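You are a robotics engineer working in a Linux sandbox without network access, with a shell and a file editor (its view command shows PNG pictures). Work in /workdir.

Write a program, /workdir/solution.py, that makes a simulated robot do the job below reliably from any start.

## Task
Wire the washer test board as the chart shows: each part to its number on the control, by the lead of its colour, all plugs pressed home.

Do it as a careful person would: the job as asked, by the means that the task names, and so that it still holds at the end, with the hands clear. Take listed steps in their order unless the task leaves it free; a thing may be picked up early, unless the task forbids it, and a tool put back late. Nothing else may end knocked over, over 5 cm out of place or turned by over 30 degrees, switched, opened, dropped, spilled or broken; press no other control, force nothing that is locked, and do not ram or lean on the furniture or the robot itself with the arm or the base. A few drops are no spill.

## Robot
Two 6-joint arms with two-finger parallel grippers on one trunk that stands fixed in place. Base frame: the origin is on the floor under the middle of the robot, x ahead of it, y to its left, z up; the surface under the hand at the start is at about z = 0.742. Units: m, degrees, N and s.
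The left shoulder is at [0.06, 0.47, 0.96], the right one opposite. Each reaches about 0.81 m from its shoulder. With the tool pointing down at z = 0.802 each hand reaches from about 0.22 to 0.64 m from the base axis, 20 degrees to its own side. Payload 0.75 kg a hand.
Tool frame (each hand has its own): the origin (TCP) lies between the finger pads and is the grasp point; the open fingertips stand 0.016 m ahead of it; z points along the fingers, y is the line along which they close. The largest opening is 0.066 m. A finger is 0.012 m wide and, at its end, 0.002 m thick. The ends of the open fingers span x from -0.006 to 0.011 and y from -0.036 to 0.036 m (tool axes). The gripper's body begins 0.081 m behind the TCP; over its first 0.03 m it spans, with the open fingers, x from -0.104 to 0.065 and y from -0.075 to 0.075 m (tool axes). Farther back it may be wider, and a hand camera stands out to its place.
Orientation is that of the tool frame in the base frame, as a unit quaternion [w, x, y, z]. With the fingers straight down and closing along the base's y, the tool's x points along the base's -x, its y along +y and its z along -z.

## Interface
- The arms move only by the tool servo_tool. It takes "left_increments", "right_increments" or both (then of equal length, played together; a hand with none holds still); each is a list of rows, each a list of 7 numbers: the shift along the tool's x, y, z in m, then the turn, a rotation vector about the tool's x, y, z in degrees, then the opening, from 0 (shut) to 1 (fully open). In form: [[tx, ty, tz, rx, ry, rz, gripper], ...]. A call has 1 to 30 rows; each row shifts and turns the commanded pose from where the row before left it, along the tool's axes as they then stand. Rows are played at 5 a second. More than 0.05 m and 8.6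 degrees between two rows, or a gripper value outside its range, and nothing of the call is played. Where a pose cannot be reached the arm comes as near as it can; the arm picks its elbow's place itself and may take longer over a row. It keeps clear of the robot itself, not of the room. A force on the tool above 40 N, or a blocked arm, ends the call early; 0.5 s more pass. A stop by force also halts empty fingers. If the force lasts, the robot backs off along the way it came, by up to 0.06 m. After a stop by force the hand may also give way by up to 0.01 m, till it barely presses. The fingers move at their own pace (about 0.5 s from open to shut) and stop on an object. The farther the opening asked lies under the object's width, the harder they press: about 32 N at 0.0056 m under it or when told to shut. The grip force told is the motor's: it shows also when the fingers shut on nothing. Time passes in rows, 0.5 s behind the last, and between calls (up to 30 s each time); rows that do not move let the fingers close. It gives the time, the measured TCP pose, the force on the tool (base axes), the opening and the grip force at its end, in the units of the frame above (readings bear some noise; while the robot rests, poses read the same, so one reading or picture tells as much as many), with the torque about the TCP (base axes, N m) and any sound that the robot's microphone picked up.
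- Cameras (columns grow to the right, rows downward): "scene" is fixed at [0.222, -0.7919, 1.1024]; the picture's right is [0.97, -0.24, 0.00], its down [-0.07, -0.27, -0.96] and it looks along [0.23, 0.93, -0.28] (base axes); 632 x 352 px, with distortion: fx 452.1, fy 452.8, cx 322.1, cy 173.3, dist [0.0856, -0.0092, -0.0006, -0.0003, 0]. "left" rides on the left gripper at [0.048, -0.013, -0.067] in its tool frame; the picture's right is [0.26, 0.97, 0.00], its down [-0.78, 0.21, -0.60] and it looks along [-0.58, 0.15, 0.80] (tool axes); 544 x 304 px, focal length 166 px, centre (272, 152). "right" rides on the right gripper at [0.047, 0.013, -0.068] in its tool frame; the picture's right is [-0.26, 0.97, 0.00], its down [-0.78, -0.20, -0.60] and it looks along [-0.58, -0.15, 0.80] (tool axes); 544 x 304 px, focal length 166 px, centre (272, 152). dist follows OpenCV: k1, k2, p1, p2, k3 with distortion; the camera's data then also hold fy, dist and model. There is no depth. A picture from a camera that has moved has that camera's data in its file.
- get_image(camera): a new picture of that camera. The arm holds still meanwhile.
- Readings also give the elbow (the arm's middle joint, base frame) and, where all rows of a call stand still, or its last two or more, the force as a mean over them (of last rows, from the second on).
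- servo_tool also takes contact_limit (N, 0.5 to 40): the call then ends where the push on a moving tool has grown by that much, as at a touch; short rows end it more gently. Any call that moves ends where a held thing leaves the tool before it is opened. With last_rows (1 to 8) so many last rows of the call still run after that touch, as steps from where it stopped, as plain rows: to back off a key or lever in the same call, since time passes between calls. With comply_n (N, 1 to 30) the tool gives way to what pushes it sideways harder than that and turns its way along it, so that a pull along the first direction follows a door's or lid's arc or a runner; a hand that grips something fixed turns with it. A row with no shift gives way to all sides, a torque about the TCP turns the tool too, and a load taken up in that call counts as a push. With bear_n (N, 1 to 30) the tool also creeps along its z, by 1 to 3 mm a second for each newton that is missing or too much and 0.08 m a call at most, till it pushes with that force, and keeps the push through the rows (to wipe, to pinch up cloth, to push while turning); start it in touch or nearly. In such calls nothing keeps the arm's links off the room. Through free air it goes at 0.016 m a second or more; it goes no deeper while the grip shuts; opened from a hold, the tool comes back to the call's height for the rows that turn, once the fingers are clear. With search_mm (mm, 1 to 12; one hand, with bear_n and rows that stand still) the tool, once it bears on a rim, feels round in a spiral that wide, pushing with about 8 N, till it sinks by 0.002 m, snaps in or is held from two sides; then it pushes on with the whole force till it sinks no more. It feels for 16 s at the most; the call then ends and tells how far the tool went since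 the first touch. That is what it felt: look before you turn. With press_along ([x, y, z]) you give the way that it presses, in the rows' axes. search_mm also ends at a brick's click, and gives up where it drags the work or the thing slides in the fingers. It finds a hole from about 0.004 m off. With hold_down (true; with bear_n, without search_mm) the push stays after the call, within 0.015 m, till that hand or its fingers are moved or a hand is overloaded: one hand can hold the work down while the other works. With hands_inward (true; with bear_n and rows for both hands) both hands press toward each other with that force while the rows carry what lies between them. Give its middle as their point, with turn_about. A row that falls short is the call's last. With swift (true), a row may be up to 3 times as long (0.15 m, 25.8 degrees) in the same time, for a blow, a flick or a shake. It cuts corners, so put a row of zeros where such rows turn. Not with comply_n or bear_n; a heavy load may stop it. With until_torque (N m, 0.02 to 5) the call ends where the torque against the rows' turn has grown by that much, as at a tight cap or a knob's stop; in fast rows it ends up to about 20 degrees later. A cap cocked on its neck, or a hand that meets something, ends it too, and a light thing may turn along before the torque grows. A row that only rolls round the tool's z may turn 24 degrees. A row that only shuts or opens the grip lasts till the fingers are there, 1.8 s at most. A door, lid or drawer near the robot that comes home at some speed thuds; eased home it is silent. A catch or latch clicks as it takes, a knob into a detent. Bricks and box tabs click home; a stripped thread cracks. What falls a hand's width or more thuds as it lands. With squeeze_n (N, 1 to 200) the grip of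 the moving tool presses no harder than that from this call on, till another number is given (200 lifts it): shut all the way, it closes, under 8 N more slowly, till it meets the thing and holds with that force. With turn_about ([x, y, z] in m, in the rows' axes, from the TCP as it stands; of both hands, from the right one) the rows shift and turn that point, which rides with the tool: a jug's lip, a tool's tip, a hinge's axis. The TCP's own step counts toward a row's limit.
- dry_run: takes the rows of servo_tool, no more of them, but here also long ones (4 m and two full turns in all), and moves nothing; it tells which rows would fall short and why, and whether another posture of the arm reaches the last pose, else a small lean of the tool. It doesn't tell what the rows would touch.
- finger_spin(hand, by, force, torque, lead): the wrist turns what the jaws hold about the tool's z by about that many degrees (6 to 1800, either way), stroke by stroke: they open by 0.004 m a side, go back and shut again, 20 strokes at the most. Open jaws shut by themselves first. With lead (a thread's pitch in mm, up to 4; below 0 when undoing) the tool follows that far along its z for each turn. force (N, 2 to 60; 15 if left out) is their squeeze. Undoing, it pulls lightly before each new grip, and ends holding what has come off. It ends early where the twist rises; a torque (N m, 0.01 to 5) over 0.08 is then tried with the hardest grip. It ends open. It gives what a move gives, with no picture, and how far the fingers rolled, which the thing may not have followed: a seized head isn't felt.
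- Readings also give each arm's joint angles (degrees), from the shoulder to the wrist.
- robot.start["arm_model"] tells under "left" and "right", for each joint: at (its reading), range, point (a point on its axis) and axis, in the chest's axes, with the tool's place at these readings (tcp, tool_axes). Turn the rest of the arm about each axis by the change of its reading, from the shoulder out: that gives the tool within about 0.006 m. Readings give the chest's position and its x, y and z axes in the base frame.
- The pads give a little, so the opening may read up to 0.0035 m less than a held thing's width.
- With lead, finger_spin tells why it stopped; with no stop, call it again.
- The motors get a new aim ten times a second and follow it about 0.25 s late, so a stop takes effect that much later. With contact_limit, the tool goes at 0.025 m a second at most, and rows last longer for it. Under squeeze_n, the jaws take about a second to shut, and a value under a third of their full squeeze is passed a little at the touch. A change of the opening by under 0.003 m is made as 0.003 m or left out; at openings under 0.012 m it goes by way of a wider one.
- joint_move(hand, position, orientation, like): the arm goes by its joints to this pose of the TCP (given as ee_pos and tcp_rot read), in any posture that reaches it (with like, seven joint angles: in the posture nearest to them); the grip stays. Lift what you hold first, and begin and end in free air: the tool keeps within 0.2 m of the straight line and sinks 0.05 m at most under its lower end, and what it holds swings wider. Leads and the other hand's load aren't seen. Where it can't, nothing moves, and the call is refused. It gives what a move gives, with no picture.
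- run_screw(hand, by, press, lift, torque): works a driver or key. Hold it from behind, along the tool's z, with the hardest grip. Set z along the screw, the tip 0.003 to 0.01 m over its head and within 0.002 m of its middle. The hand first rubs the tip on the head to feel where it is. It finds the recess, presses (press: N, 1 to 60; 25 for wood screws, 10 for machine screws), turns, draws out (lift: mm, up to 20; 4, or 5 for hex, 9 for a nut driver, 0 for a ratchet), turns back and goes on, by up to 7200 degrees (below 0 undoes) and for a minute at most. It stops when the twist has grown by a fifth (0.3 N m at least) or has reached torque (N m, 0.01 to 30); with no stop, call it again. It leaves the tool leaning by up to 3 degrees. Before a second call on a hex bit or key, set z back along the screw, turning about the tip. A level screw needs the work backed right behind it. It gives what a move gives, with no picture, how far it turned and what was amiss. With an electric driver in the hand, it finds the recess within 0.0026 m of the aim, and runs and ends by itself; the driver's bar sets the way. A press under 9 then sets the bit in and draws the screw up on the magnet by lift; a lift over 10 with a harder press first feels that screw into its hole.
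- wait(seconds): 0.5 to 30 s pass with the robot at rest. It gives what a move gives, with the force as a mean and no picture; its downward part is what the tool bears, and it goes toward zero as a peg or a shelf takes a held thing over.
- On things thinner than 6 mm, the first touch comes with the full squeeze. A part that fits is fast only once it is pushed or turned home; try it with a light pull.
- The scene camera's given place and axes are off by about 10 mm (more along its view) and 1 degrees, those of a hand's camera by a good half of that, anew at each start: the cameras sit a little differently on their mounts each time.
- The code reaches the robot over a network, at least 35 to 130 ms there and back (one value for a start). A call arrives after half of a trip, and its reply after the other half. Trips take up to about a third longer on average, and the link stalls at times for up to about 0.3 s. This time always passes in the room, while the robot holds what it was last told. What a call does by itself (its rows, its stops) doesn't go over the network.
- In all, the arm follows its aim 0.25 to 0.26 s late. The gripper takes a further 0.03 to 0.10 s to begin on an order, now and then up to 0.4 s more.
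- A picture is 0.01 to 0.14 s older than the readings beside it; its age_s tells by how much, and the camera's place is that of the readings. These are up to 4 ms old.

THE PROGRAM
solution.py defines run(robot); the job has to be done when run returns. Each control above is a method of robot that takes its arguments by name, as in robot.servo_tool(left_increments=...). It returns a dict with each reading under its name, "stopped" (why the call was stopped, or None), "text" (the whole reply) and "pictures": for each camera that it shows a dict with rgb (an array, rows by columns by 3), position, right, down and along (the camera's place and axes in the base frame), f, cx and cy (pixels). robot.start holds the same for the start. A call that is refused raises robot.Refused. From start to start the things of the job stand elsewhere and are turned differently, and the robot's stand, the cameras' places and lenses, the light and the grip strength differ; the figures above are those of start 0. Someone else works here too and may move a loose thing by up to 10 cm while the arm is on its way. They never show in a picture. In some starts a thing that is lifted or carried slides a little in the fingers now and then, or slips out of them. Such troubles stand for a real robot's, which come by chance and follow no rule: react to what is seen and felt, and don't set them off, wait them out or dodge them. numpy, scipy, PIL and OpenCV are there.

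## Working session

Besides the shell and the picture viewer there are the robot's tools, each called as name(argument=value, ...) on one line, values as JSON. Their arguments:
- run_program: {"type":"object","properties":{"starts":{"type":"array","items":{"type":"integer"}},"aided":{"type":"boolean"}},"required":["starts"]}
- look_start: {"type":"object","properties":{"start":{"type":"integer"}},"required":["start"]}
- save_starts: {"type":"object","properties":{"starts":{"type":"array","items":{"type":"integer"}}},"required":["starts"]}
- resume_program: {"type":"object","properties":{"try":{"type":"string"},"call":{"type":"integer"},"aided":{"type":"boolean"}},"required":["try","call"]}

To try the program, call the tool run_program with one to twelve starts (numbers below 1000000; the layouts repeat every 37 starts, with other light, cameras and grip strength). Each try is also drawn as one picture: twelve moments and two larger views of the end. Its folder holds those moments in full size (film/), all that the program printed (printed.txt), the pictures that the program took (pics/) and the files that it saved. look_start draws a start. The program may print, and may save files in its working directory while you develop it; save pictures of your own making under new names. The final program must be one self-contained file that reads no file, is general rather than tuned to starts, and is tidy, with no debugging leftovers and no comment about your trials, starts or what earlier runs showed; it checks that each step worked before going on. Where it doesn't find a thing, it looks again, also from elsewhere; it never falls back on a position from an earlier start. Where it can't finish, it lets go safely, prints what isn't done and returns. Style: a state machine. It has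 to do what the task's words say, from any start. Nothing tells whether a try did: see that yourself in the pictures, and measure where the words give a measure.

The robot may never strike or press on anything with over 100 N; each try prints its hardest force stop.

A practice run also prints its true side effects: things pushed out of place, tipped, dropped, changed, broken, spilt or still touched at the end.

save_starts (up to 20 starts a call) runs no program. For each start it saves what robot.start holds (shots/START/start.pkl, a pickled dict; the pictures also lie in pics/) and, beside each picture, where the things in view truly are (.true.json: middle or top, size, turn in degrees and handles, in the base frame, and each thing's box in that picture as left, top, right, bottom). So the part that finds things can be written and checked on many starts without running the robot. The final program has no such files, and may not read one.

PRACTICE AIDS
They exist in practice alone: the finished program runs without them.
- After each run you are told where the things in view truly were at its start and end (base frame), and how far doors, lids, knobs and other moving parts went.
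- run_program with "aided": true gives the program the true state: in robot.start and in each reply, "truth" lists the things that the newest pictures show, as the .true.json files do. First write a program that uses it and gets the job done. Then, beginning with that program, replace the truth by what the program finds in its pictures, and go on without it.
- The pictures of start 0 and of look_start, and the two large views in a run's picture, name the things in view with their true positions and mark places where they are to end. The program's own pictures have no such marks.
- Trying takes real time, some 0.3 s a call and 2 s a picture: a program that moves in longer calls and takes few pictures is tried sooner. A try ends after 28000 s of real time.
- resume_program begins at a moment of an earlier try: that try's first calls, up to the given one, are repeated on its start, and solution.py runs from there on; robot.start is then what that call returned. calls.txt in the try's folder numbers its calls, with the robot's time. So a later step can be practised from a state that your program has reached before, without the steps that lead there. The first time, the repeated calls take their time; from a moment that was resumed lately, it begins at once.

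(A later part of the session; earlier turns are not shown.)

View /workdir/view/p1.png

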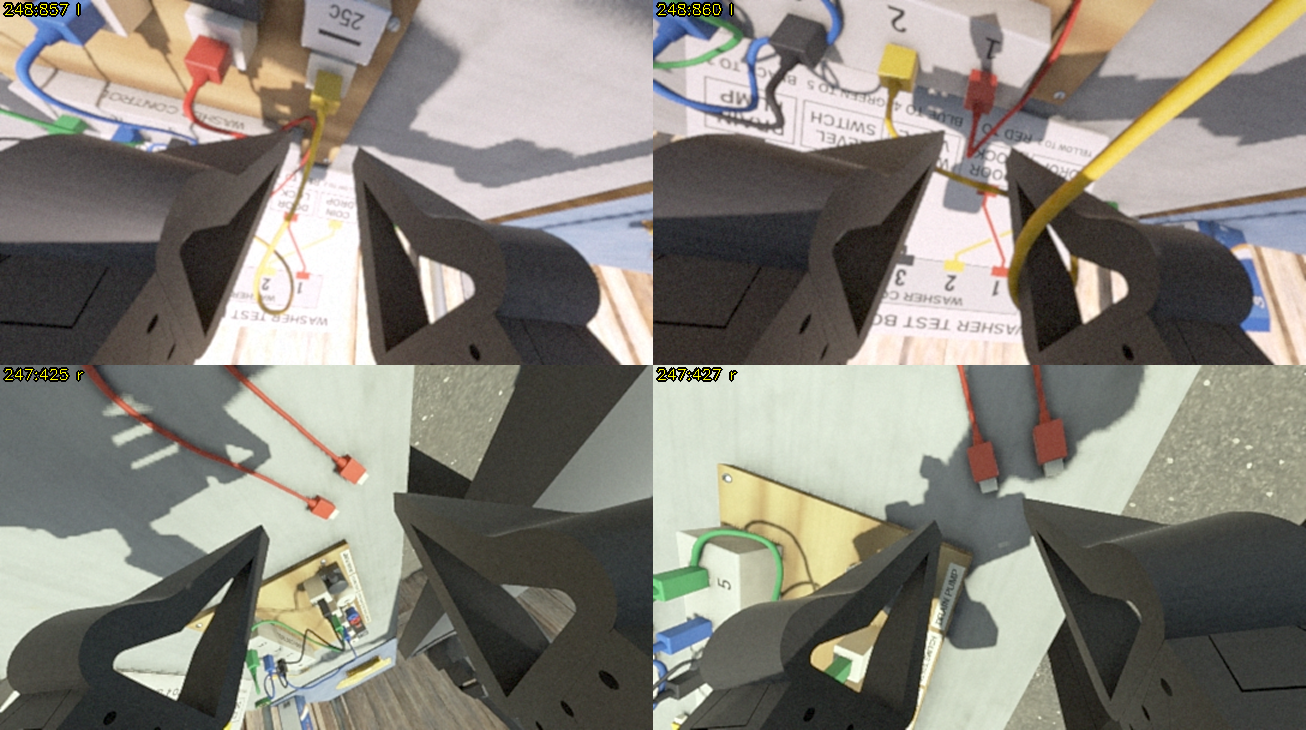

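```bash
cd /workdir && wc -l src/*.py && cat src/80_job.py
```

```text
   93 src/10_geometry.py
   67 src/15_kinematics.py
  139 src/20_edges.py
   92 src/30_camera.py
   73 src/40_board.py
   55 src/45_rig.py
  159 src/50_arms.py
  161 src/60_plugs.py
  194 src/70_planner.py
  632 src/80_job.py
 1665 total


# ---------------------------------------------------------------- the job

# The chart: the parts from left to right, each with its lead's colour and its number on the control.
CHART = (("coin drop", "yellow", 2), ("door lock", "red", 1), ("water valve", "blue", 4),
         ("level switch", "green", 5), ("drain pump", "black", 3))
SOCKETS = {colour: ((0, y), (CONTROL_X, CONTROL_YS[number - 1])) for y, (_, colour, number) in zip(PART_YS, CHART)}
ORDER = ("green", "blue", "black", "red", "yellow")
OPEN, WIDE_OPEN = 0.032, 0.044
SLACK, TAUT = 0.2, 0.22
MOST_TRIES = 7
SURE, POSSIBLE, FAINT = 0.62, 0.48, 0.33
# Yaw, tilt and lean of a hand that looks onto a spot.
VIEW_ANGLES = ((-70, 0, 17), (-70, 20, 0), (-70, 0, -17), (-50, 15, 20), (-70, -5, 0), (-90, 15, -20))
# Ways for a hand to leave the work: a roll, then a step ahead and to the left with the fingers raised.
EXITS = ((0, 0, 0, 0), (-55, 0, 0, 0), (55, 0, 0, 0), (-115, 0, -0.02, 0), (115, 0, 0.02, 0), (0, 0.04, 0, 30))


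class Job:
    """The state machine: each state is a method that returns the next one."""

    def __init__(self, robot):
        self.rig, self.seated, self.begun, self.snapped = Rig(), set(), set(), set()
        self.arms = Arms(robot, self.rig)
        self.plan = Planner(self.arms, self.seated)
        self.loose = {colour: [] for colour in SOCKETS}
        self.tries = {socket: 0 for pair in SOCKETS.values() for socket in pair}
        self.views, self.turns, self.misses, self.low = [], [], [], {}
        self.bearings, self.angles = itertools.cycle((0, 180, 90, -90)), itertools.cycle(VIEW_ANGLES)
        self.passes = self.mishaps = 0
        self.colour = self.socket = self.inserter = None
        self.plug = self.anchor = self.holder = self.held = None

    # Moving about

    def on_board(self, x, y, z):
        return carry(self.rig.board, np.array([[x, y, z]]) * MM)[0]

    def rest_pose(self, hand):
        return tool_pose([0.3, 0.38 * SIDE[hand], 1.02])

    def aloft(self, hand):
        return self.arms.pose(hand)[2, 3] > self.rig.board[2, 3] + 0.05

    def go(self, goals, pace=1.0):
        """Travel to poses, rising first and sinking last where they lie low."""
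        routes = {}
        for hand, goal in goals.items():
            ends = (self.arms.pose(hand), goal)
            level = 0.785 + min(0.13, 0.02 + 0.5 * apart(*ends)[0])
            routes[hand] = [self.plan.ease(hand, shift((level - end[2, 3]) * Z) @ end)
                            for end in ends if end[2, 3] < level - 0.02] + [goal]
        self.arms.move(routes, pace)

    def rest(self, *hands):
        goals = {hand: self.rest_pose(hand) for hand in hands}
        goals = {hand: pose for hand, pose in goals.items() if apart(self.arms.pose(hand), pose)[0] > 0.05}
        if goals:
            self.go(goals)

    def withdraw(self, hand, exits):
        """Rise gently from the work; where a lead has caught on the hand, sink back and slip out another way."""
        start = self.low[hand]
        for force, (roll, x, y, tilt) in itertools.product((20, 27), exits):
            dodges = [self.plan.ease(hand, shift([x, y, rise]) @ start @ turn(Y, -tilt), leeway, 6)
                      for rise, leeway in ((0.01, 0.003), (0.15, 0.01))]
            joints = self.rig.joints(hand, np.array([start, *dodges]))
            joints[:, 5] -= SIDE[hand] * roll
            route = [start, *self.rig.tool(hand, np.clip(joints, *JOINT_LIMITS))]
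            try:
                self.arms.move({hand: route}, contact_limit=force)
                break
            except Mishap:
                note("snagged", force, roll, tilt, place(self.arms.pose(hand) - start) / MM, mmdeg(inverse(start) @ self.arms.pose(hand))[3:])  #D
                self.arms.move({hand: start}, 0.6)

    # Looking

    def look_from(self, hand, wish, *leeway):
        self.go({hand: self.plan.ease(hand, wish, *leeway)})
        return self.arms.look(hand)

    def scan(self, spot):
        """Three views onto a spot, by the nearer hand; over the board it stays above the leads' arches."""
        hand = "left" if spot[1] > 0 else "right"
        self.rest(OTHER[hand])
        self.arms.opening[hand] = FULL_GAP
        distance = 0.2 - 0.07 * ramp(abs((spot - place(self.rig.board)) @ self.rig.board[:3, 1]), 0.13, 0.22)
        stand_off = shift(distance * np.array([0.2, 0, -1]))
        return [self.look_from(hand, tool_pose(spot, yaw * SIDE[hand], tilt) @ turn(X, lean), 0.02, 15, stand_off)
                for yaw, tilt, lean in itertools.islice(self.angles, 3)]

    def first_sight(self, hand):
        """Find where the camera sits on this hand, and with it the board."""
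        arms, rig, views = self.arms, self.rig, [self.arms.look(hand)]
        told = inverse(forward(hand, views[0].joints)) @ views[0].told_pose
        for x, y in ((0.3, 0.2), (0.37, 0.05), (0.42, -0.05), (0.32, 0), (0.42, 0.14), (0.34, -0.1)):
            arms.move({hand: tool_pose([x, y * SIDE[hand], 1.03])})
            views.append(arms.look(hand))
            if len(views) > 2:
                rig.mount[hand], share = fit_mount(views, told)
                view = arms.look(hand)
                seen = share > 0.6 and rig.learn(view, find_board(view))
                note("mount", hand, share, seen)  #D
                if seen:
                    return
                del rig.mount[hand]
        raise Mishap("the board was not found")

    def loose_plugs(self, views, colour):
        """The poses of the loose plugs of this colour that the views show best, and how sure that is."""
        found = [locate_plug(views_of(views, place(guess)) or views, colour, guess)
                 for guess in plug_guesses(views, colour, self.rig.board, self.plan.likely)]
        if not found:
            return [], 0
        poses, sureness = (np.array(part) for part in zip(*found))
        sureness -= 0.3 * (1 - self.plan.likely(place(poses)))
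        sureness -= 0.04 * self.failures(poses, 0.015)
        note("seen", colour, *[np.r_[place(inverse(self.rig.board) @ p) / MM, s * 100] for p, s in zip(poses, sureness)])  #D
        plugs = []
        for index in np.argsort(-sureness)[:(sureness > min(SURE, sureness.max()) - 0.08).sum()]:
            if all(norm(place(poses[index] - other)) > 0.016 for other in plugs):
                plugs.append(poses[index])
        return plugs[:2 - len(self.seated.intersection(SOCKETS[colour]))], sureness.max()

    # Holding

    def stations(self):
        return {self.inserter: Planner.REAR, OTHER[self.inserter]: Planner.FRONT}

    def failures(self, poses, radius):
        """How often a pick has failed this near to each pose."""
        return sum(norm(place(poses) - miss) < radius for miss in self.misses)

    def straddle(self, hand, pose, plug):
        """Bring the fingers down on both sides of a plug; where a neighbour is in the way, from behind or ahead."""
        arms, along = self.arms, unit(plug[:3, 2] * [1, 1, 0])
        station = (carry(pose, PAD[None])[0] - place(plug)) @ along
        arms.move({hand: backed(pose, 0.014)}, 0.4)
        lag = arms.lag(hand)
        for offset in (0, -0.022 - station, 0.026 - station):
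            start = shift(offset * along) @ pose
            if offset:
                arms.move({hand: backed(np.array([pose, start]), 0.02)}, 0.4, lag)
            arms.move({hand: start}, 0.3, lag)
            arms.settle(hand, start, pose[:3, 1])
            note("straddle", offset, place(inverse(arms.pose(hand)) @ start) / MM)  #D
            if place(inverse(arms.pose(hand)) @ start)[2] < 6 * MM:
                if offset:
                    arms.move({hand: pose}, 0.15)
                    arms.settle(hand, pose, pose[:3, 1])
                return True
        return False

    def held_pose(self):
        if not self.arms.grips(self.holder):
            raise Mishap("the plug has slipped out")
        return self.arms.pose(self.holder) @ self.held

    def measure_held(self, hands):
        """Look at the held plug with these hands' cameras and correct its pose in the grip; gives the views."""
        self.held_pose()
        views = [self.arms.look(hand) for hand in hands]
        expected = squared_up(self.held, self.arms.gap(self.holder))
        held, fit = fit_held(views, self.colour, self.arms.pose(self.holder), expected)
        note("held", *hands, fit.share, fit.met, place(held)[::2] / MM, grip_angle(held), "moved", grip_roll(held), (place(held) - place(self.held))[::2] / MM, grip_angle(held) - grip_angle(self.held))  #D
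        shot("held", views, self.arms.pose(self.holder) @ held)  #D
        if fit.share > 0.33:
            self.held = squared_up(held, self.arms.gap(self.holder))
        elif len(hands) > 1:
            raise Mishap("the plug is not to be seen between the fingers")
        return views

    def shut_on(self, hand, plug, kinds):
        """Shut a hand on a plug at this pose; False unless the gap tells of one of these kinds of grip."""
        held = inverse(self.arms.pose(hand)) @ plug
        self.arms.grip(hand, 0)
        self.low.clear()
        note("shut", hand, self.arms.gap(hand) / MM, place(held) / MM, grip_angle(held), grip_roll(held))  #D
        if grip_kind(self.arms.gap(hand)) not in kinds:
            return False
        self.holder, self.held = hand, squared_up(held, self.arms.gap(hand))
        return True

    def let_go(self, hand, distance=0.05):
        """Open a hand and take it away: backward in free air, upward from the work."""
        self.arms.grip(hand, max(OPEN, self.arms.opening[hand]))
        if hand == self.holder:
            self.holder = None
        if self.aloft(hand):
            self.arms.move({hand: backed(self.arms.pose(hand), distance)}, 0.6)
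        else:
            self.low[hand] = shift(0.025 * Z) @ self.arms.pose(hand)
            self.withdraw(hand, EXITS)

    def ready(self):
        """Whether the plug is held so that it can be pressed home: by its rear, and at a good angle."""
        pads = grip_place(self.held)
        grips = np.array([inverse(self.held), self.plan.insertion(self.socket)[1]])
        cost, least = self.plan.pressing(self.holder, self.socket, grips)
        return (self.arms.gap(self.holder) > 14 * MM and norm(pads[:2]) < 5.5 and pads[2] < 4
                and 5 < grip_angle(self.held) < 72 and cost < least + 8)

    def rank(self, socket):
        """Of a lead's sockets the one farther to its hand's side comes first: the other end is to lie out there."""
        return 0.3 * socket[0] - SIDE[self.plan.insertion(socket)[0]] * socket[1]

    def root(self):
        """Where the lead is plugged in already, if it is."""
        sockets = self.seated.intersection(SOCKETS[self.colour])
        return self.on_board(*sockets.pop(), 30) if sockets else None

    def free_spot(self, aside):
        """A place on the table this far (mm) to the holder's side, in easy reach and clear of the other leads."""
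        spots = np.array([self.on_board(x, SIDE[self.holder] * aside, TABLE_Z) for x in range(-20, 101, 20)])
        others = [plug for colour in SOCKETS if colour != self.colour for plug in self.loose[colour]]
        room = norm(spots[:, None] - np.reshape(others, (-1, 3))).min(1, initial=0.1)
        away, stretch = norm(spots - self.on_board(*self.socket, 0)), norm(spots - SHOULDER[self.holder])
        return spots[(room - 0.3 * away - 4 * np.maximum(0, stretch - 0.5) ** 2).argmax()]

    # Plugging in

    def depth(self, leeway=6 * MM):
        """How far the held plug's tip lies below the socket's mouth; beside the mouth it counts as above it."""
        miss = carry(inverse(self.plan.socket_pose(self.socket)) @ self.held_pose(), TIP * [Z] * MM)[0] - TIP * Z * MM
        return miss[2] if norm(miss[:2]) < leeway else -2 * MM

    def skim(self, lag):
        """Set the tip down on a bare spot beside the mouth and run it across, pushing a lead out of the way."""
        arms, hand = self.arms, self.holder
        pose = self.plan.socket_pose(self.socket) @ inverse(self.held)
        for bearing in itertools.islice(self.bearings, 4):
            way = turn(Z, heading(place(pose) - SHOULDER[hand]) + bearing)[:3, 0]
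            start = shift(-0.016 * way) @ pose
            arms.move({hand: shift(0.015 * Z) @ [arms.pose(hand), start]}, 0.3, lag)
            arms.bear(hand, shift(-2 * MM * Z) @ start, 1, lag)
            note("skim", bearing, mmdeg(inverse(self.plan.socket_pose(self.socket)) @ self.held_pose())[:3])  #D
            if arms.pose(hand)[2, 3] < pose[2, 3] + 1.5 * MM:
                break
        for length in (-0.008, 0.004, 0.018):
            arms.move({hand: shift(length * way - MM * Z) @ pose}, 0.1, lag)
            note("   to", mmdeg(inverse(self.plan.socket_pose(self.socket)) @ self.held_pose())[:3])  #D
        arms.move({hand: shift([0.015 * way + 2 * MM * Z, 2 * MM * Z]) @ pose}, 0.3, lag)

    def touch_down(self, lag):
        """Lower the tip onto the mouth, clearing leads away that it meets; gives the pose to press from and the lag."""
        arms, hand = self.arms, self.holder
        pose = self.plan.socket_pose(self.socket, -3 * MM) @ inverse(self.held)
        for attempt in range(4):
            if attempt:
                self.skim(lag)
            arms.settle(hand, shift((5 if attempt else 6) * MM * Z) @ pose, Z)
            note("hover", mmdeg(inverse(self.plan.socket_pose(self.socket)) @ arms.pose(hand) @ self.held), arms.joints(hand))  #D
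            settled = arms.lag(hand)
            arms.bear(hand, pose, 2, settled)
            note("pressed", 2, "snap" in arms.sounds, mmdeg(inverse(self.plan.socket_pose(self.socket)) @ self.held_pose()), np.array(arms.reply[hand + "_contact_force"]))  #D
            if self.depth(4 * MM) > -1.5 * MM:
                break
        return pose, settled

    def feel_in(self, pose, lag):
        """Work the plug's tip into the mouth, feeling for it if need be; gives the pose to press from."""
        arms, hand = self.arms, self.holder
        for wiggles in (0, 5):
            if self.depth() < 3 * MM:
                arms.bear(hand, pose, 9, lag, wiggles)
                note("pressed", 9, "snap" in arms.sounds, mmdeg(inverse(self.plan.socket_pose(self.socket)) @ self.held_pose()), np.array(arms.reply[hand + "_contact_force"]))  #D
        if self.depth() > 2.3 * MM:
            return pose
        arms.bear(hand, pose, 0, lag)
        arms.search(hand)
        note("pressed", 9, "search", "snap" in arms.sounds, mmdeg(inverse(self.plan.socket_pose(self.socket)) @ self.held_pose()), np.array(arms.reply[hand + "_contact_force"]))  #D
        self.measure_held([hand])
        return shift(place((self.held_pose() - pose @ self.held) @ shift(TIP * Z * MM))) @ pose
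< truncated lines 288-353 >
...                                  (60, 200, 250, -110, 60, 140), (130, 230, 150, -80, 5, 0),
                                             (30, 260, 140, -95, 0, 0), (-50, 230, 150, -60, 0, 0)):
                wish = tool_pose(np.array([x, y * side, z]) * MM, yaw * side, tilt) @ turn(Z, -roll * side)
                views.append(self.look_from(hand, rig.board @ wish))
                rig.learn(views[-1], doubt=4)
            note("survey", hand, len(rig.sightings[hand]))  #D
            self.rest(hand)
        for view in views:
            view.pose = rig.tool(view.hand, view.joints) @ rig.mount[view.hand]
        for colour in SOCKETS:
            self.loose[colour] = [place(plug) for plug in self.loose_plugs(views, colour)[0]]
        return self.choose

    def choose(self):
        """Take up the next empty socket, of each lead the outer one first."""
        if "pop" in self.arms.sounds:
            return self.inspect
        for most in (3, MOST_TRIES):
            for colour in ORDER:
                for socket in sorted(SOCKETS[colour], key=self.rank):
                    if socket not in self.seated and self.tries[socket] < most:
                        self.tries[socket] += 1
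                        self.colour, self.socket, self.inserter = colour, socket, self.plan.insertion(socket)[0]
                        self.passes = self.mishaps = 0
                        note("=====", colour, socket, self.inserter)  #D
                        return self.check if socket in self.begun else self.find
        return self.inspect if self.socket else self.finish

    def find(self):
        """Look for the lead's loose plugs, first where they were last seen, and choose one."""
        spots = [self.on_board(x, y, TABLE_Z) for x, y in lattice((-30, 140), (-290, -90, 90, 290))]
        last = np.mean(self.loose[self.colour] or spots[:1], 0)
        hunches, finds = [(0.4 - 0.2 * norm(spot - last), spot) for spot in (last, *spots)], []
        while hunches and len(finds) < 20:
            spot = max(hunches, key=lambda hunch: hunch[0])[1]
            views = self.scan(spot)
            plugs, sureness = self.loose_plugs(views, self.colour)
            finds.append((sureness, spot, plugs, views))
            if sureness > SURE and min(norm(place(plug) - spot) for plug in plugs) < 0.08:
                break
            if sureness > FAINT:
                hunches.append((sureness, place(plugs[0])))
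            hunches = [hunch for hunch in hunches if all(norm(hunch[1] - find[1]) > 0.035 for find in finds)]
        sureness, _, plugs, self.views = max(finds, key=lambda find: find[0])
        if sureness < POSSIBLE:
            return self.choose
        plugs.sort(key=lambda plug: self.plan.pick(plug, self.stations())[0] + 8 * self.failures(plug, 0.012))
        self.plug, self.loose[self.colour] = plugs[0], [place(plug) for plug in plugs]
        self.anchor = self.root()
        if len(plugs) > 1 and norm(place(plugs[1]) - self.on_board(*self.socket, 0)) < SLACK:
            self.anchor = place(plugs[1])
        return self.pick

    def pick(self):
        """Close in on the plug, looking on the way, and grip it."""
        arms, plug = self.arms, self.plug
        cost, hand, pose = self.plan.pick(plug, self.stations(), whim=4 * self.failures(plug, 0.018))
        self.misses.append(place(plug))
        self.rest(OTHER[hand])
        arms.opening[hand] = WIDE_OPEN
        for distance in (0.07, 0.025):
            if cost > UNREACHABLE:
                return self.choose
            if distance > 0.05:
                self.go({hand: backed(pose, distance)})
            else:
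                arms.move({hand: backed(pose, distance)}, 0.6)
            self.views = [arms.look(hand), *self.views[:3]]
            plug, sureness = locate_plug(self.views, self.colour, plug)
            shot("pick", self.views[:1], plug)  #D
            cost, hand, pose = self.plan.pick(plug, {hand: self.stations()[hand]}, pose)
            note("pick", hand, sureness, cost, place(inverse(self.rig.board) @ plug) / MM, plug[2, :3] / DEG, mmdeg(inverse(plug) @ pose)[3:])  #D
            if sureness < POSSIBLE:
                return self.choose
        arms.opening[hand] = (2 * np.abs(pose[:3, 1] @ plug[:3, :3]) @ BODY + 9) * MM
        askew = 8 < abs(grip_roll(inverse(pose) @ plug)) < 75
        if self.straddle(hand, pose, plug) and self.shut_on(hand, plug, ["narrow", "wide"] + ["across"] * int(askew)):
            return self.lift
        self.let_go(hand)
        return self.choose

    def lift(self):
        """Raise the plug and see how it sits between the fingers."""
        self.arms.move({self.holder: backed(self.arms.pose(self.holder), 0.06)}, 0.5)
        self.measure_held([self.holder])
        self.misses.pop()
        return self.meet

    def meet(self):
        """Bring the plug to where the hands can pass it on till the inserter has it by its rear, tip forward."""
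        arms, hand = self.arms, self.holder
        lifted = np.array([0.4, 0.12 * SIDE[hand], self.rig.board[2, 3] + 0.48])
        anchor, reach = (lifted, 0.06) if self.anchor is None else (self.anchor, SLACK)
        cost, plug, turns = self.plan.handover(hand, self.held, self.socket, anchor, reach, self.passes)
        self.passes += 1
        if cost > UNREACHABLE or self.passes > 4:
            note("no handover")  #D
            return self.put_down
        note("meet", cost, place(inverse(self.rig.board) @ plug) / MM, plug[2, :3], norm(place(plug) - anchor), *[self.rig.joints(h, plug @ g) for h, g in [(self.holder, inverse(self.held))] + turns])  #D
        self.plug, self.turns = plug, list(turns)
        pose = plug @ inverse(self.held)
        way = place(pose - arms.pose(hand))
        rise = shift(max(0, way[2]) * 0.4 * Z + 0.3 * way) @ arms.pose(hand)
        arms.move({hand: [self.plan.ease(hand, rise, angle=30), pose]}, 0.8)
        return self.hand_over

    def hand_over(self):
        """The free hand takes the plug; where it shuts on the other's fingers, it tries farther from them."""
        arms, giver = self.arms, self.holder
        hand, grip = self.turns.pop(0)

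        def goal(spacing=0.0):
            plug = self.held_pose()
            plug = plug @ turn(Z, 0 if plug[:3, 0] @ self.plug[:3, 0] > 0 else 180)
            return plug @ shift(-np.sign(grip[2, 2]) * spacing * Z) @ grip

        arms.opening[hand] = WIDE_OPEN
        distance, angle = apart(arms.pose(hand), goal())
        route = [backed(goal(), 0.03)]
        if distance > 0.12 or angle > 70:
            route = [backed(arms.pose(hand), 0.04)] * int(distance < 0.12) + [backed(goal(), 0.09)] + route
        arms.move({hand: route})
        kinds = [("wide", "across", "narrow")[np.digitize(abs(grip_roll(inverse(grip))), (15, 75))]]
        for attempt, spacing in enumerate(np.array([1.5 * ("across" in kinds), 2, 4, 0]) * MM):
            self.measure_held(HANDS)
            pose = goal(spacing)
            arms.move({hand: pose}, 0.3)
            if arms.settle(hand, pose, pose[:3, 1]) and apart(pose, goal(spacing))[0] < 5 * MM:
                if self.shut_on(hand, self.held_pose(), kinds if attempt < 3 else ("narrow", "wide")):
                    break
            arms.grip(hand, WIDE_OPEN)
            arms.move({hand: backed(goal(), 0.03)}, 0.5)
        else:
            raise Mishap("the other hand got no hold of the plug")
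        self.let_go(giver)
        if self.turns:
            return self.hand_over
        self.measure_held(HANDS)
        arms.move({giver: [backed(arms.pose(giver), 0.05), self.rest_pose(giver)]})
        return self.carry if self.ready() else self.meet

    def carry(self):
        """Bring the plug over its socket, laying a hanging end of the lead down beside the board."""
        arms, hand = self.arms, self.holder
        hover = self.plan.socket_pose(self.socket, 0.03) @ inverse(self.held)
        route = []
        if self.anchor is None:
            spot = self.free_spot(min(420, SIDE[hand] * self.socket[1] + 320))
            foot = self.on_board(*self.socket, TABLE_Z)
            self.anchor = foot + 0.18 * unit(spot - foot) + 0.03 * X
            arms.move({hand: [self.plan.ease(hand, shift(0.08 * Z) @ arms.pose(hand)),
                              self.plan.ease(hand, put(hover, spot + 0.4 * Z), 0.02, 40)]}, 0.6)
            arms.wait(6)
            route = [put(hover, spot + 0.15 * Z)]
        self.loose[self.colour] = [self.anchor]
        span = place(hover) - self.anchor
        route.append(shift(max(0.06, np.sqrt(max(0, TAUT ** 2 - norm(span[:2]) ** 2)) - span[2]) * Z) @ hover)
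        arms.move({hand: [self.plan.ease(hand, pose, 0.015, 25) for pose in route]}, 0.6)
        arms.wait(2)
        arms.move({hand: hover}, 0.4)
        return self.insert

    def insert(self):
        """Line the plug's tip up with the socket's mouth, clear of leads, and press it in."""
        arms, hand = self.arms, self.holder
        for attempt in range(4):
            view, = self.measure_held([hand])
            if not self.ready():
                break
            self.rig.learn(view)
            above, near, hover = (self.plan.socket_pose(self.socket, height) @ inverse(self.held)
                                  for height in (0.028, 0.012, 0.003))
            arms.move({hand: near}, 0.3)
            free_lag = arms.lag(hand)
            arms.move({hand: hover}, 0.3)
            self.begun.add(self.socket)
            self.snapped.discard(self.socket)
            pose, lag = self.touch_down(free_lag)
            self.press_home(self.feel_in(pose, lag), lag)
            if self.socket not in self.snapped:
                self.measure_held([hand])
            if self.socket in self.snapped or self.depth() > 3 * MM:
                return self.check
            arms.move({hand: above}, 0.3, free_lag)
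            self.begun.remove(self.socket)
        return self.meet

    def check(self):
        """Let the plug stand and see if it is home; else press anew, and pull it out if a lead is caught under it."""
        arms, hand, socket = self.arms, self.holder or self.inserter, self.socket
        for attempt in range(4):
            grip = self.plan.regrip(hand, socket)
            self.face_socket(hand, grip)
            gap = seat_gap(arms.look(hand), self.rig.board, socket)
            if gap is None:
                gap = 1.4 * MM if socket in self.snapped else 4.5 * MM
            if gap < (1 + 0.3 * attempt if socket in self.snapped else attempt - 2) * MM:
                self.seated.add(socket)
                break
            plug = self.plan.socket_pose(socket, gap - 9 * MM)
            lag = self.seize(hand, plug, grip)
            if not self.holder:
                self.loose[self.colour] = [place(plug)]
                break
            if attempt >= 3 - (socket in self.snapped) and self.passes < 5 and self.pull_out(plug @ grip, lag):
                self.passes += 1
                self.anchor = place(plug) - 0.1 * Z if self.root() is None else self.root()
                return self.carry
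            self.press_home(plug @ grip, lag)
        else:
            self.let_go(hand)
            return self.choose
        self.begun.remove(socket)
        self.let_go(hand)
        return self.choose

    def inspect(self):
        """Look at each seated plug; one that is gone or has come up is taken in hand again."""
        self.arms.sounds.discard("pop")
        self.socket = None
        for hand in HANDS:
            self.rest(OTHER[hand])
            self.arms.opening[hand] = OPEN
            for socket in sorted(self.seated):
                inserter, grip = self.plan.insertion(socket)
                if inserter == hand and self.tries[socket] < MOST_TRIES:
                    wish = backed(self.plan.socket_pose(socket, 0.02) @ grip, 0.035)
                    gaps = (seat_gap(self.look_from(hand, wish @ turn(X, lean), 0.003), self.rig.board, socket)
                            for lean in (0, 12, -12))
                    if not any(gap is not None and gap < (1 + 0.2 * self.tries[socket]) * MM for gap in gaps):
                        self.seated.remove(socket)
                        self.begun.add(socket)
                    self.arms.move({hand: self.plan.ease(hand, shift(0.1 * Z) @ wish, 0.01, 8)}, 0.5)
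        note("inspected", len(self.seated))  #D
        return self.choose

    def recover(self):
        """After a mishap: clear the empty hands away, then go on with the held plug or look for it again."""
        self.mishaps += 1
        stop = self.arms.reply["stopped"] or ""
        if self.holder and (self.socket in self.begun or self.mishaps > 4 or not self.arms.grips(self.holder)):
            fallen = place(self.arms.pose(self.holder)) * [1, 1, 0] + self.on_board(0, 0, TABLE_Z) * Z
            self.holder, self.loose[self.colour] = None, [fallen]
        for hand in HANDS:
            if hand != self.holder and apart(self.arms.pose(hand), self.rest_pose(hand))[0] > 0.05:
                if hand in stop and hand in self.low and self.aloft(hand):
                    self.withdraw(hand, self.plan.random.permutation(EXITS[1:]))
                self.let_go(hand, 0.08)
                self.rest(hand)
        if self.holder:
            return self.meet if self.mishaps < 3 else self.put_down
        return self.choose if self.colour else self.survey

    def put_down(self):
        """Lay the held plug beside the board, or on its bare middle if the lead is too short, to begin anew."""
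        hand, spot, root = self.holder, self.free_spot(245), self.root()
        if root is not None and norm(spot - root) > 0.27:
            spot = self.on_board(55, -100 * SIDE[hand], BOARD_Z)
        self.rest(OTHER[hand])
        wish = tool_pose(spot + 0.05 * Z, heading(spot - SHOULDER[hand]), 20)
        self.go({hand: self.plan.ease(hand, wish, 0.01, 30)}, 0.6)
        self.let_go(hand)
        self.loose[self.colour] = [spot]
        return self.choose

    def finish(self):
        """End with both hands empty and clear of the work."""
        if self.holder:
            self.put_down()
        self.rest(*HANDS)

    def report(self):
        for part, colour, number in CHART:
            for socket, name in zip(SOCKETS[colour], (f"the {part}", f"control {number}")):
                if socket not in self.seated:
                    print(f"Not done: the {colour} lead is not plugged into {name}.")


def run(robot):
    job = Job(robot)
    state, mishaps = job.survey, 0
    state = resume(job, robot) or state  #D
    while state:
        snap(job, state.__name__)  #D
        try:
            state = state()
        except (Mishap, robot.Refused) as mishap:
            print(f"In {state.__name__}: {mishap}")
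            note("MISHAP", state.__name__, mishap)  #D
            mishaps += 1
            state = job.recover if mishaps < 20 else job.finish if mishaps < 24 else None
    job.report()
```

```bash
cd /workdir && cat src/50_arms.py
```

```text
# ---------------------------------------------------------------- moving the arms

FULL_GAP = 0.066
# For each joint: how far friction keeps it from its aim (degrees), and its stiffness (N m a degree).
DEAD_BAND = np.array([0.28, 0.65, 0.42, 0.15, 0.12, 0.25])
STIFFNESS = np.array([0.75, 4.6, 4.0, 1.36, 0.65, 0.18])
SHOULDER_STOP = 67.8
WIGGLE = 0.8


class Mishap(Exception):
    """A step did not go as planned."""


def rows_needed(hand, path):
    """The share of a row that each step of a joint path takes at full speed."""
    poses = forward(hand, path)
    shifts, turns = apart(poses[:-1], poses[1:])
    return np.max([shifts / 0.048, turns / 8.4, np.abs(np.diff(path, axis=0)).max(1) / 11], 0) + 1e-6


class Arms:
    """Moves the tools to true poses through servo_tool and keeps track of what each arm has been told."""

    def __init__(self, robot, rig):
        self.robot, self.rig, self.reply = robot, rig, robot.start
        self.aim = {hand: self.joints(hand) for hand in HANDS}
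        self.slack = {hand: np.zeros(6) for hand in HANDS}
        self.opening = {hand: min(FULL_GAP, self.gap(hand)) for hand in HANDS}
        self.sounds = set()

    def joints(self, hand):
        joints = np.delete(np.array(self.reply[hand + "_joint angles"], float), 2)
        miss = self.reply[hand + "_ee_pos"] - place(forward(hand, joints))
        return joints + np.linalg.pinv(jacobian(hand, joints), 0.05) @ miss

    def pose(self, hand):
        return self.rig.tool(hand, self.joints(hand))

    def gap(self, hand):
        return self.reply[hand + "_finger_gap"]

    def force(self, hand):
        return np.array(self.reply[hand + "_contact_force"])

    def grips(self, hand):
        return self.opening[hand] == 0 and self.gap(hand) > 8 * MM

    def lag(self, hand):
        """How far the load keeps the joints from their aim."""
        return self.aim[hand] - self.slack[hand] - self.joints(hand)

    def side_load(self, hand):
        """How far the level part of the force on the tool winds up the joints."""
        return self.force(hand)[:2] @ jacobian(hand, self.joints(hand))[:2] / DEG / STIFFNESS

    def listen(self, reply):
        for line in reply["text"].splitlines():
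            self.sounds.update(sound for sound in ("snap", "pop") if line.startswith("heard") and sound in line)
        return reply

    def look(self, hand):
        picture = self.listen(self.robot.get_image(camera=hand))["pictures"][hand]
        view = View(picture, hand, self.joints(hand), self.gap(hand))
        view.index = len(SPY.log) - 1  #D
        if hand in self.rig.mount:
            view.pose = self.pose(hand) @ self.rig.mount[hand]
            if not self.grips(hand):
                view.mask_fingers(self.rig.mount[hand])
        return view

    def play(self, paths, **options):
        """One row for each entry of the hands' equally long joint paths; False if the call was stopped."""
        for first in range(0, len(next(iter(paths.values()))), 30):
            for hand, path in paths.items():
                part = np.array([self.aim[hand], *path[first:first + 30]])
                poses = forward(hand, part)
                steps = untwist(inverse(poses[:-1]) @ poses[1:]) / [1, 1, 1, DEG, DEG, DEG]
                opening = float(self.opening[hand] / FULL_GAP)
                options[hand + "_increments"] = [row + [opening] for row in steps.round(8).tolist()]
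                for step in np.diff(part, axis=0):
                    self.slack[hand] = np.clip(self.slack[hand] + step, -DEAD_BAND, DEAD_BAND)
                self.aim[hand] = part[-1]
            self.reply = self.listen(self.robot.servo_tool(**options))
            if self.reply["stopped"] or "out of reach" in self.reply["text"]:
                note("STOP", self.reply["stopped"] or "out of reach")  #D
                for hand in HANDS:
                    self.aim[hand], self.slack[hand] = self.joints(hand), np.zeros(6)
                return False
        return True

    def follow(self, routes, pace, **options):
        """Take the hands together through their joint waypoints, easing in and out."""
        marks = {hand: np.cumsum([0, *rows_needed(hand, route)]) for hand, route in routes.items()}
        for count in itertools.count(int(max(mark[-1] for mark in marks.values()) / pace) + 1):
            speeds = np.minimum(np.arange(1, count + 1), 3)
            progress = np.cumsum([0, *np.minimum(speeds, speeds[::-1])])
            paths = {hand: np.array([np.interp(progress / progress[-1], mark / mark[-1], angle)
                                     for angle in routes[hand].T]).T for hand, mark in marks.items()}
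            if all(rows_needed(hand, path).max() <= pace for hand, path in paths.items()):
                return self.play({hand: path[1:] for hand, path in paths.items()}, **options)

    def move(self, goals, pace=1.0, free_lag=None, **options):
        """Straight to each hand's pose, or through its list of poses, aiming past the joints' friction."""
        routes = {}
        for hand, poses in goals.items():
            now, lag, route = self.joints(hand), self.lag(hand) if free_lag is None else free_lag, [self.aim[hand]]
            for joints in self.rig.joints(hand, np.reshape(poses, (-1, 4, 4))):
                step, now = joints - now, joints
                lag = lag * np.exp(-(norm(step) / 40) ** 2)
                slack = np.where(np.abs(step) > 0.07, 0.9 * DEAD_BAND * np.sign(step), self.slack[hand] / 2)
                route.extend(straight(hand, route[-1], np.clip(joints + lag + slack, *JOINT_LIMITS)))
            routes[hand] = np.array(route)
        if not self.follow(routes, pace, **options):
            raise Mishap(self.reply["stopped"] or "a pose was out of reach")

    def bear(self, hand, pose, force, lag, wiggles=0):
        """Wind up the soft joints till the tool, at this pose, presses straight down; then wiggle the wrist."""
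        joints = self.rig.joints(hand, pose)
        sinking = self.rig.joints(hand, shift(-MM * Z) @ pose) - joints
        unloaded = joints + lag + 0.9 * DEAD_BAND * np.tanh(sinking / 0.03)
        winding = -jacobian(hand, joints)[2] / DEG / STIFFNESS
        aim = unloaded + winding * min(force, max(0, SHOULDER_STOP - unloaded[1]) / winding[1])
        swings = [(0, 0, 0, np.cos(phase), np.sin(phase), 0) for phase in np.arange(wiggles) * 150 * DEG]
        route = np.array([self.aim[hand], aim, *(aim + WIGGLE * np.array(swing) / STIFFNESS for swing in swings), aim])
        route[1:, 1] = np.minimum(route[1:, 1], SHOULDER_STOP)
        self.follow({hand: route}, 0.15)

    def search(self, hand):
        """Let the arm feel for a hole below the tool. If it finds none, a nudge into a stop brings its aim back."""
        aim, down = forward(hand, self.aim[hand]), -self.pose(hand)[2, :3]
        if self.play({hand: [self.aim[hand]] * 4}, bear_n=9, search_mm=4, press_along=down.tolist()):
            self.play({hand: [solve(hand, shift(-3 * MM * Z) @ aim)]}, contact_limit=0.5)

    def settle(self, hand, pose, loose):
        """Correct the aim till the tool is at the pose, or blocked; a miss along the loose direction counts less."""
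        corrections = np.zeros(3)
        for attempt in range(10):
            now, before = self.pose(hand), self.joints(hand)
            miss = place(now) - place(pose)
            corrections += miss
            if norm(miss - 0.6 * loose * (miss @ loose)) < (1 + 0.1 * attempt) * MM and apart(now, pose)[1] < 1.5:
                break
            if norm(miss) > 9 * MM or norm(corrections) > 18 * MM or norm(self.force(hand)) > 20:
                note("blocked", miss / MM)  #D
                return False
            self.move({hand: pose}, 0.3)
            went = self.joints(hand) - before
            self.slack[hand] = np.where(np.abs(went) > 0.12, DEAD_BAND * np.sign(went), self.slack[hand])
        return True

    def grip(self, hand, gap):
        self.opening[hand] = gap
        self.play({hand: [self.aim[hand]] * 2})

    def wait(self, seconds):
        self.reply = self.listen(self.robot.wait(seconds=seconds))
```

```bash
cd /workdir && sed -n 285,356p src/80_job.py; cat src/60_plugs.py
```

```text
        for force, depth in ((12, 0.8), (16, 1.8), (20, 2.2), (24, 2.5), (28, 2.5), (20, 2.5)):
            if "snap" not in self.arms.sounds and depth * MM < self.depth() < 11 * MM:
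                self.press(pose, lag, force)
                lag = lag + 0.75 * self.arms.side_load(self.holder)
        if "snap" not in self.arms.sounds:
            self.press(pose, lag, -3, 0)
        if "snap" in self.arms.sounds:
            self.press(pose, lag, 18)
            self.press(pose, lag, -3, 0)
            self.arms.sounds.remove("snap")
            self.snapped.add(self.socket)

    def pull_out(self, pose, lag):
        """Draw the held plug out of its socket again; False if it does not come."""
        for force in (-16, -25, -34, -42):
            self.press(pose, lag, force)
            if self.depth() < 0:
                self.arms.move({self.holder: shift(0.03 * Z) @ pose}, 0.3, lag)
                self.measure_held([self.holder])
                self.arms.sounds.discard("pop")
                self.begun.remove(self.socket)
                return True
        self.press(pose, lag, 3, 0)
        return False

    def face_socket(self, hand, grip):
        """Open a hand, and bring it over the socket unless it is there."""
        pose = self.plan.socket_pose(self.socket) @ grip
        self.rest(OTHER[hand])
        self.holder = None
        self.arms.grip(hand, OPEN)
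        if apart(self.arms.pose(hand), pose)[0] > 0.03:
            self.go({hand: backed(pose, 0.05)})
            self.arms.move({hand: backed(pose, 0.015)}, 0.4)

    def seize(self, hand, plug, grip):
        """Shut a hand on a plug that stands in the socket; gives the arm's lag."""
        for distance in (0.012, 0):
            self.arms.move({hand: backed(plug @ grip, distance)}, 0.4)
        if not self.arms.settle(hand, plug @ grip, Z):
            raise Mishap("the fingers do not get round the plug")
        lag = self.arms.lag(hand)
        self.shut_on(hand, plug, ("wide", "across"))
        return lag

    # States

    def survey(self):
        """Calibrate the cameras and the arms on the board, and note where the leads lie."""
        arms, rig, views = self.arms, self.rig, []
        arms.opening = {hand: FULL_GAP for hand in HANDS}
        arms.move({hand: self.rest_pose(hand) for hand in HANDS})
        for hand, side in SIDE.items():
            self.first_sight(hand)
            for x, y, z, yaw, tilt, roll in ((30, 100, 160, 30, -5, 0), (0, 60, 130, -15, 25, 0),
                                             (70, 80, 170, -70, 0, 0), (-20, 120, 250, -80, 70, 100),
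                                             (60, 200, 250, -110, 60, 140), (130, 230, 150, -80, 5, 0),
                                             (30, 260, 140, -95, 0, 0), (-50, 230, 150, -60, 0, 0)):
                wish = tool_pose(np.array([x, y * side, z]) * MM, yaw * side, tilt) @ turn(Z, -roll * side)
                views.append(self.look_from(hand, rig.board @ wish))
                rig.learn(views[-1], doubt=4)
            note("survey", hand, len(rig.sightings[hand]))  #D
            self.rest(hand)
        for view in views:
            view.pose = rig.tool(view.hand, view.joints) @ rig.mount[view.hand]
        for colour in SOCKETS:
            self.loose[colour] = [place(plug) for plug in self.loose_plugs(views, colour)[0]]
        return self.choose

    def choose(self):
        """Take up the next empty socket, of each lead the outer one first."""
        if "pop" in self.arms.sounds:


# ---------------------------------------------------------------- seeing the plugs

# Plug frame (mm): origin in the middle of the body, z toward the metal tip, y along the wide side.
BODY = np.array([6, 9, 12])
TIP = np.array([3, 6, 21])
# The middle of the fingers' pads in the tool frame.
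PAD = np.array([3.5, 0, 11]) * MM
# For each colour: its direction in the chroma plane, and where it begins to count and counts in full.
HUES = {"red": (-5, 0.2, 0.65), "green": (-143, 0.12, 0.55), "blue": (133, 0.2, 0.55), "yellow": (-86, 0.24, 0.6)}


def plug_outline(with_tip):
    outline = Outline()
    outline.box(*((-half, half) for half in BODY - 0.3), 1.5)
    if with_tip:
        outline.box((-TIP[0], TIP[0]), (-TIP[1], TIP[1]), (BODY[2], TIP[2]), 1.2)
    return outline


def plug_probes():
    """Pairs of points on and around a plug: sideways (in its half widths, plus mm), along it, toward the eye."""
    body, beside = ([(*aside, z, 0) for z in (-7, 0, 7)] for aside in ((0.5, 0), (1, 2.5)))
    tip, around = [(0.2, 0, 17.5, 2)], [(0.6, 3.5, 19, 0), (0, 3, 26.5, 0), (1, 0, -18, 0)]
    cable, verge = ([(0, step, z, 0) for z in (-19, -24, -29, -34)] for step in (0, 5.5))
    return np.array(body + beside + tip + around + cable + verge)[:, None] * [[1, 1, 1, 1], [-1, -1, 1, 1]]


PLUG, PLUG_BODY = plug_outline(True), plug_outline(False)
PROBES = plug_probes().reshape(-1, 4)


def likeness(view, colour):
    """For each pixel: how much it looks like this colour's lead, and a tint that speaks against that."""
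    if colour not in view.maps:
        if colour in HUES:
            angle, low, high = HUES[colour]
            along, across = np.moveaxis(view.chroma @ turn(Z, angle)[:2, :2], -1, 0)
            layers = ramp(along - 1.2 * np.abs(across), low, high), np.zeros_like(along)
        else:
            layers = 5.5 - view.light, ramp(norm(view.chroma), 0.2, 0.5)
        view.maps = {colour: np.dstack(layers).astype(np.float32)}
    return view.maps[colour]


def plug_contrast(views, colour, poses):
    """How well a plug at each pose stands out in the views, up to 1: by its tip, sides, ends and cable."""
    total, weight = np.zeros((5, len(poses))), 0.5
    for view in views:
        in_camera = inverse(view.pose) @ poses
        eyes = place(inverse(in_camera))
        toward = unit(eyes * [1, 1, 0])[:, None]
        aside = np.cross(Z, toward)
        widths = (np.abs(aside) @ BODY * PROBES[:, 0] + PROBES[:, 1])[..., None]
        pixels = view.project(carry(in_camera, (widths * aside + PROBES[:, 2:3] * Z + PROBES[:, 3:] * toward) * MM))
        values, tint = sample(likeness(view, colour), pixels).T.reshape(2, -1, 2, len(poses))
        body, beside, (tip,), (by_tip, ahead, behind), cable, verge = np.split(values, [3, 6, 7, 10, 14])
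        sides, rear = (np.maximum(step, -0.4 * step).mean(0) for step in (body - beside, body[0] - behind))
        cues = [body.min((0, 1)) - tip.max(0), *(sides + by_tip - tip), rear + (ahead - tip).mean(0),
                np.minimum(cable - verge, 0.6).mean((0, 1)) + np.maximum((cable - verge).min(1), 0).mean(0)]
        cues = np.tanh(2.5 * (cues - body.std((0, 1)))) - tint[[0, 1, 2, 6]].mean((0, 1))
        weights = ramp(sample(view.clear, pixels[:, :14]).mean(1), 0.6, 1)
        weights *= np.minimum(1, 0.22 * norm(eyes[:, :2]) / norm(eyes) ** 2) ** 2
        total, weight = total + weights * cues, weight + weights
    return (total / weight).mean(0) - (total / weight).std(0) / 2


def fit_plug(views, pose, spread, reaches=(5, 3)):
    """Lay the plug's edges on the views, each of which may be a little off; gives the pose and the fit."""
    def in_camera(view, values):
        first = 6 + 2 * views.index(view)
        drift = np.c_[values[:, first:first + 2], np.zeros(len(values))]
        return shift(drift) @ inverse(view.pose) @ pose @ twist(values[:, :6])

    fit = fit_edges(views, PLUG, in_camera, np.diag([*spread] + [0.6 * MM] * 2 * len(views)), reaches)
    return pose @ twist(fit.values[:6]), fit


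def fit_held(views, colour, tool, held):
    """The pose in the tool's frame of a plug between the pads, where it can slide and pivot; and the fit."""
    closing = np.abs(held[1, :3])
    spread = np.r_[(2 - 1.7 * closing ** 2) * MM, (0.5 + 4 * closing + 4 * closing[:2].min() * Z) * DEG]
    found = []
    for changes in (lattice((0, 4, -4), [0], [0]), lattice([0], (0, 5, -5), np.arange(-60, 61, 12)),
                    lattice([0], (0, 8, -8), wrap(np.arange(72, 290, 12)))):
        for across, along, angle in changes:
            start = shift(PAD + across * MM * X) @ turn(Y, angle) @ shift(-PAD) @ held @ shift(along * MM * Z)
            pose, fit = fit_plug(views, tool @ start, spread, (9, 4, 3))
            surprise = (abs(across) + abs(along)) / 300 + abs(angle) / 1500
            found.append((fit.share + 0.18 * plug_contrast(views, colour, pose[None])[0] - surprise, pose, fit))
        _, pose, fit = max(found, key=lambda entry: entry[0])
        if fit.share > 0.57:
            break
    return inverse(tool) @ pose, fit


def seat_gap(view, board, socket):
    """How far a plug stands above its home in this socket; None if the view does not show one there."""
    pivot = inverse(view.pose) @ board @ shift(np.array([*socket, -4]) * MM)
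    spread = np.diag([0.4 * MM, 0.4 * MM, 3 * MM] + [2 * DEG] * 3)
    middle, home = shift(17.5 * MM * Z), (-1.8 if socket[0] == CONTROL_X else -1) * MM
    fit = fit_edges([view], PLUG_BODY, lambda _, values: pivot @ twist(values) @ middle, spread, (7, 4, 3))
    note("seat", socket, (fit.values[2] - home) / MM, fit.share)  #D
    return fit.values[2] - home if fit.share > 0.42 else None


def views_of(views, position, most=5):
    """The nearest views that show a place."""
    shown = [view for view in views if sample(view.clear, view.pixels(position[None]))[0] > 0.99]
    return sorted(shown, key=lambda view: norm(place(view.pose) - position))[:most]


def locate_plug(views, colour, guess):
    """The pose of a loose plug near a guess, and how sure that is."""
    spread = np.array([2 * MM] * 3 + [8 * DEG] * 2 + [0])
    found, _ = climb(lambda values: plug_contrast(views, colour, guess @ twist(values)), np.zeros((2, 6)), spread)
    poses, fits = zip(*(fit_plug(views, rough @ turn(Z, roll), [2 * MM] * 3 + [7 * DEG] * 2 + [14 * DEG], (6, 4, 3))
                        for rough in (guess, guess @ twist(found[0])) for roll in (0, 45, 90, 135)))
    sureness = 0.7 * np.array([fit.share for fit in fits]) + 0.3 * plug_contrast(views, colour, np.array(poses))
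    return poses[sureness.argmax()], sureness.max()


def plug_guesses(views, colour, board, likely):
    """Poses of what may be loose plugs, the best first, from blobs in the views laid onto level planes."""
    xs, ys = np.arange(-170, 330, 4), np.arange(-480, 480, 4)
    blobs = []
    for level in (7, 18, 30, 52):
        points = carry(board, lattice(xs, ys, [TABLE_Z + level]) * MM).reshape(len(xs), len(ys), 3)
        total, weight = 0, 1e-6
        for view in views:
            pixels, sight = view.pixels(points), place(view.pose) - points
            weights = sample(view.clear, pixels) * (0.2 * sight[..., 2] / (sight ** 2).sum(-1)) ** 2
            total, weight = total + weights[..., None] * sample(likeness(view, colour), pixels), weight + weights
        spot, ground = (cv2.GaussianBlur(total, (0, 0), size) / cv2.GaussianBlur(weight, (0, 0), size)[..., None]
                        for size in (0.8, 4))
        strength = np.tanh(5 * (spot - ground)[..., 0]) * (1 - spot[..., 1]) * ramp(weight, 0.05, 0.8)
        blobs.append(np.c_[points[strength > 0.1], strength[strength > 0.1]])
    blobs = np.vstack(blobs)
    if not len(blobs):
        return []

    def score(poses):
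        return plug_contrast(views, colour, poses) * likely(place(poses))

    places = blobs[np.argsort(-blobs[:, 3] * likely(blobs[:, :3]))[:1200], :3]
    starts = shift(places)[:, None] @ turn(Z, np.arange(0, 360, 10)) @ turn(Y, (-92, -125) * 18)
    scores = np.array([plug_contrast(views, colour, poses) for poses in starts.swapaxes(0, 1)]) * likely(places)
    starts = spaced(starts.reshape(-1, 4, 4)[np.argsort(-scores.T.ravel())[:500]], 12 * MM)[:24]
    found, scores = climb(lambda values: score(twist(values)), untwist(starts),
                          np.array([2.5 * MM] * 3 + [14 * DEG] * 3), brood=40)
    return spaced(twist(found), 14 * MM)[:min(5, (scores > 0.25).sum())]


def spaced(poses, distance):
    """The plug poses without those whose ends both lie this near to an earlier one's."""
    ends, kept = carry(poses, np.outer([1, -1], BODY * Z * MM)), [0]
    for index in range(1, len(poses)):
        if norm(ends[kept] - ends[index]).max(1).min() > distance:
            kept.append(index)
    return poses[kept]
```

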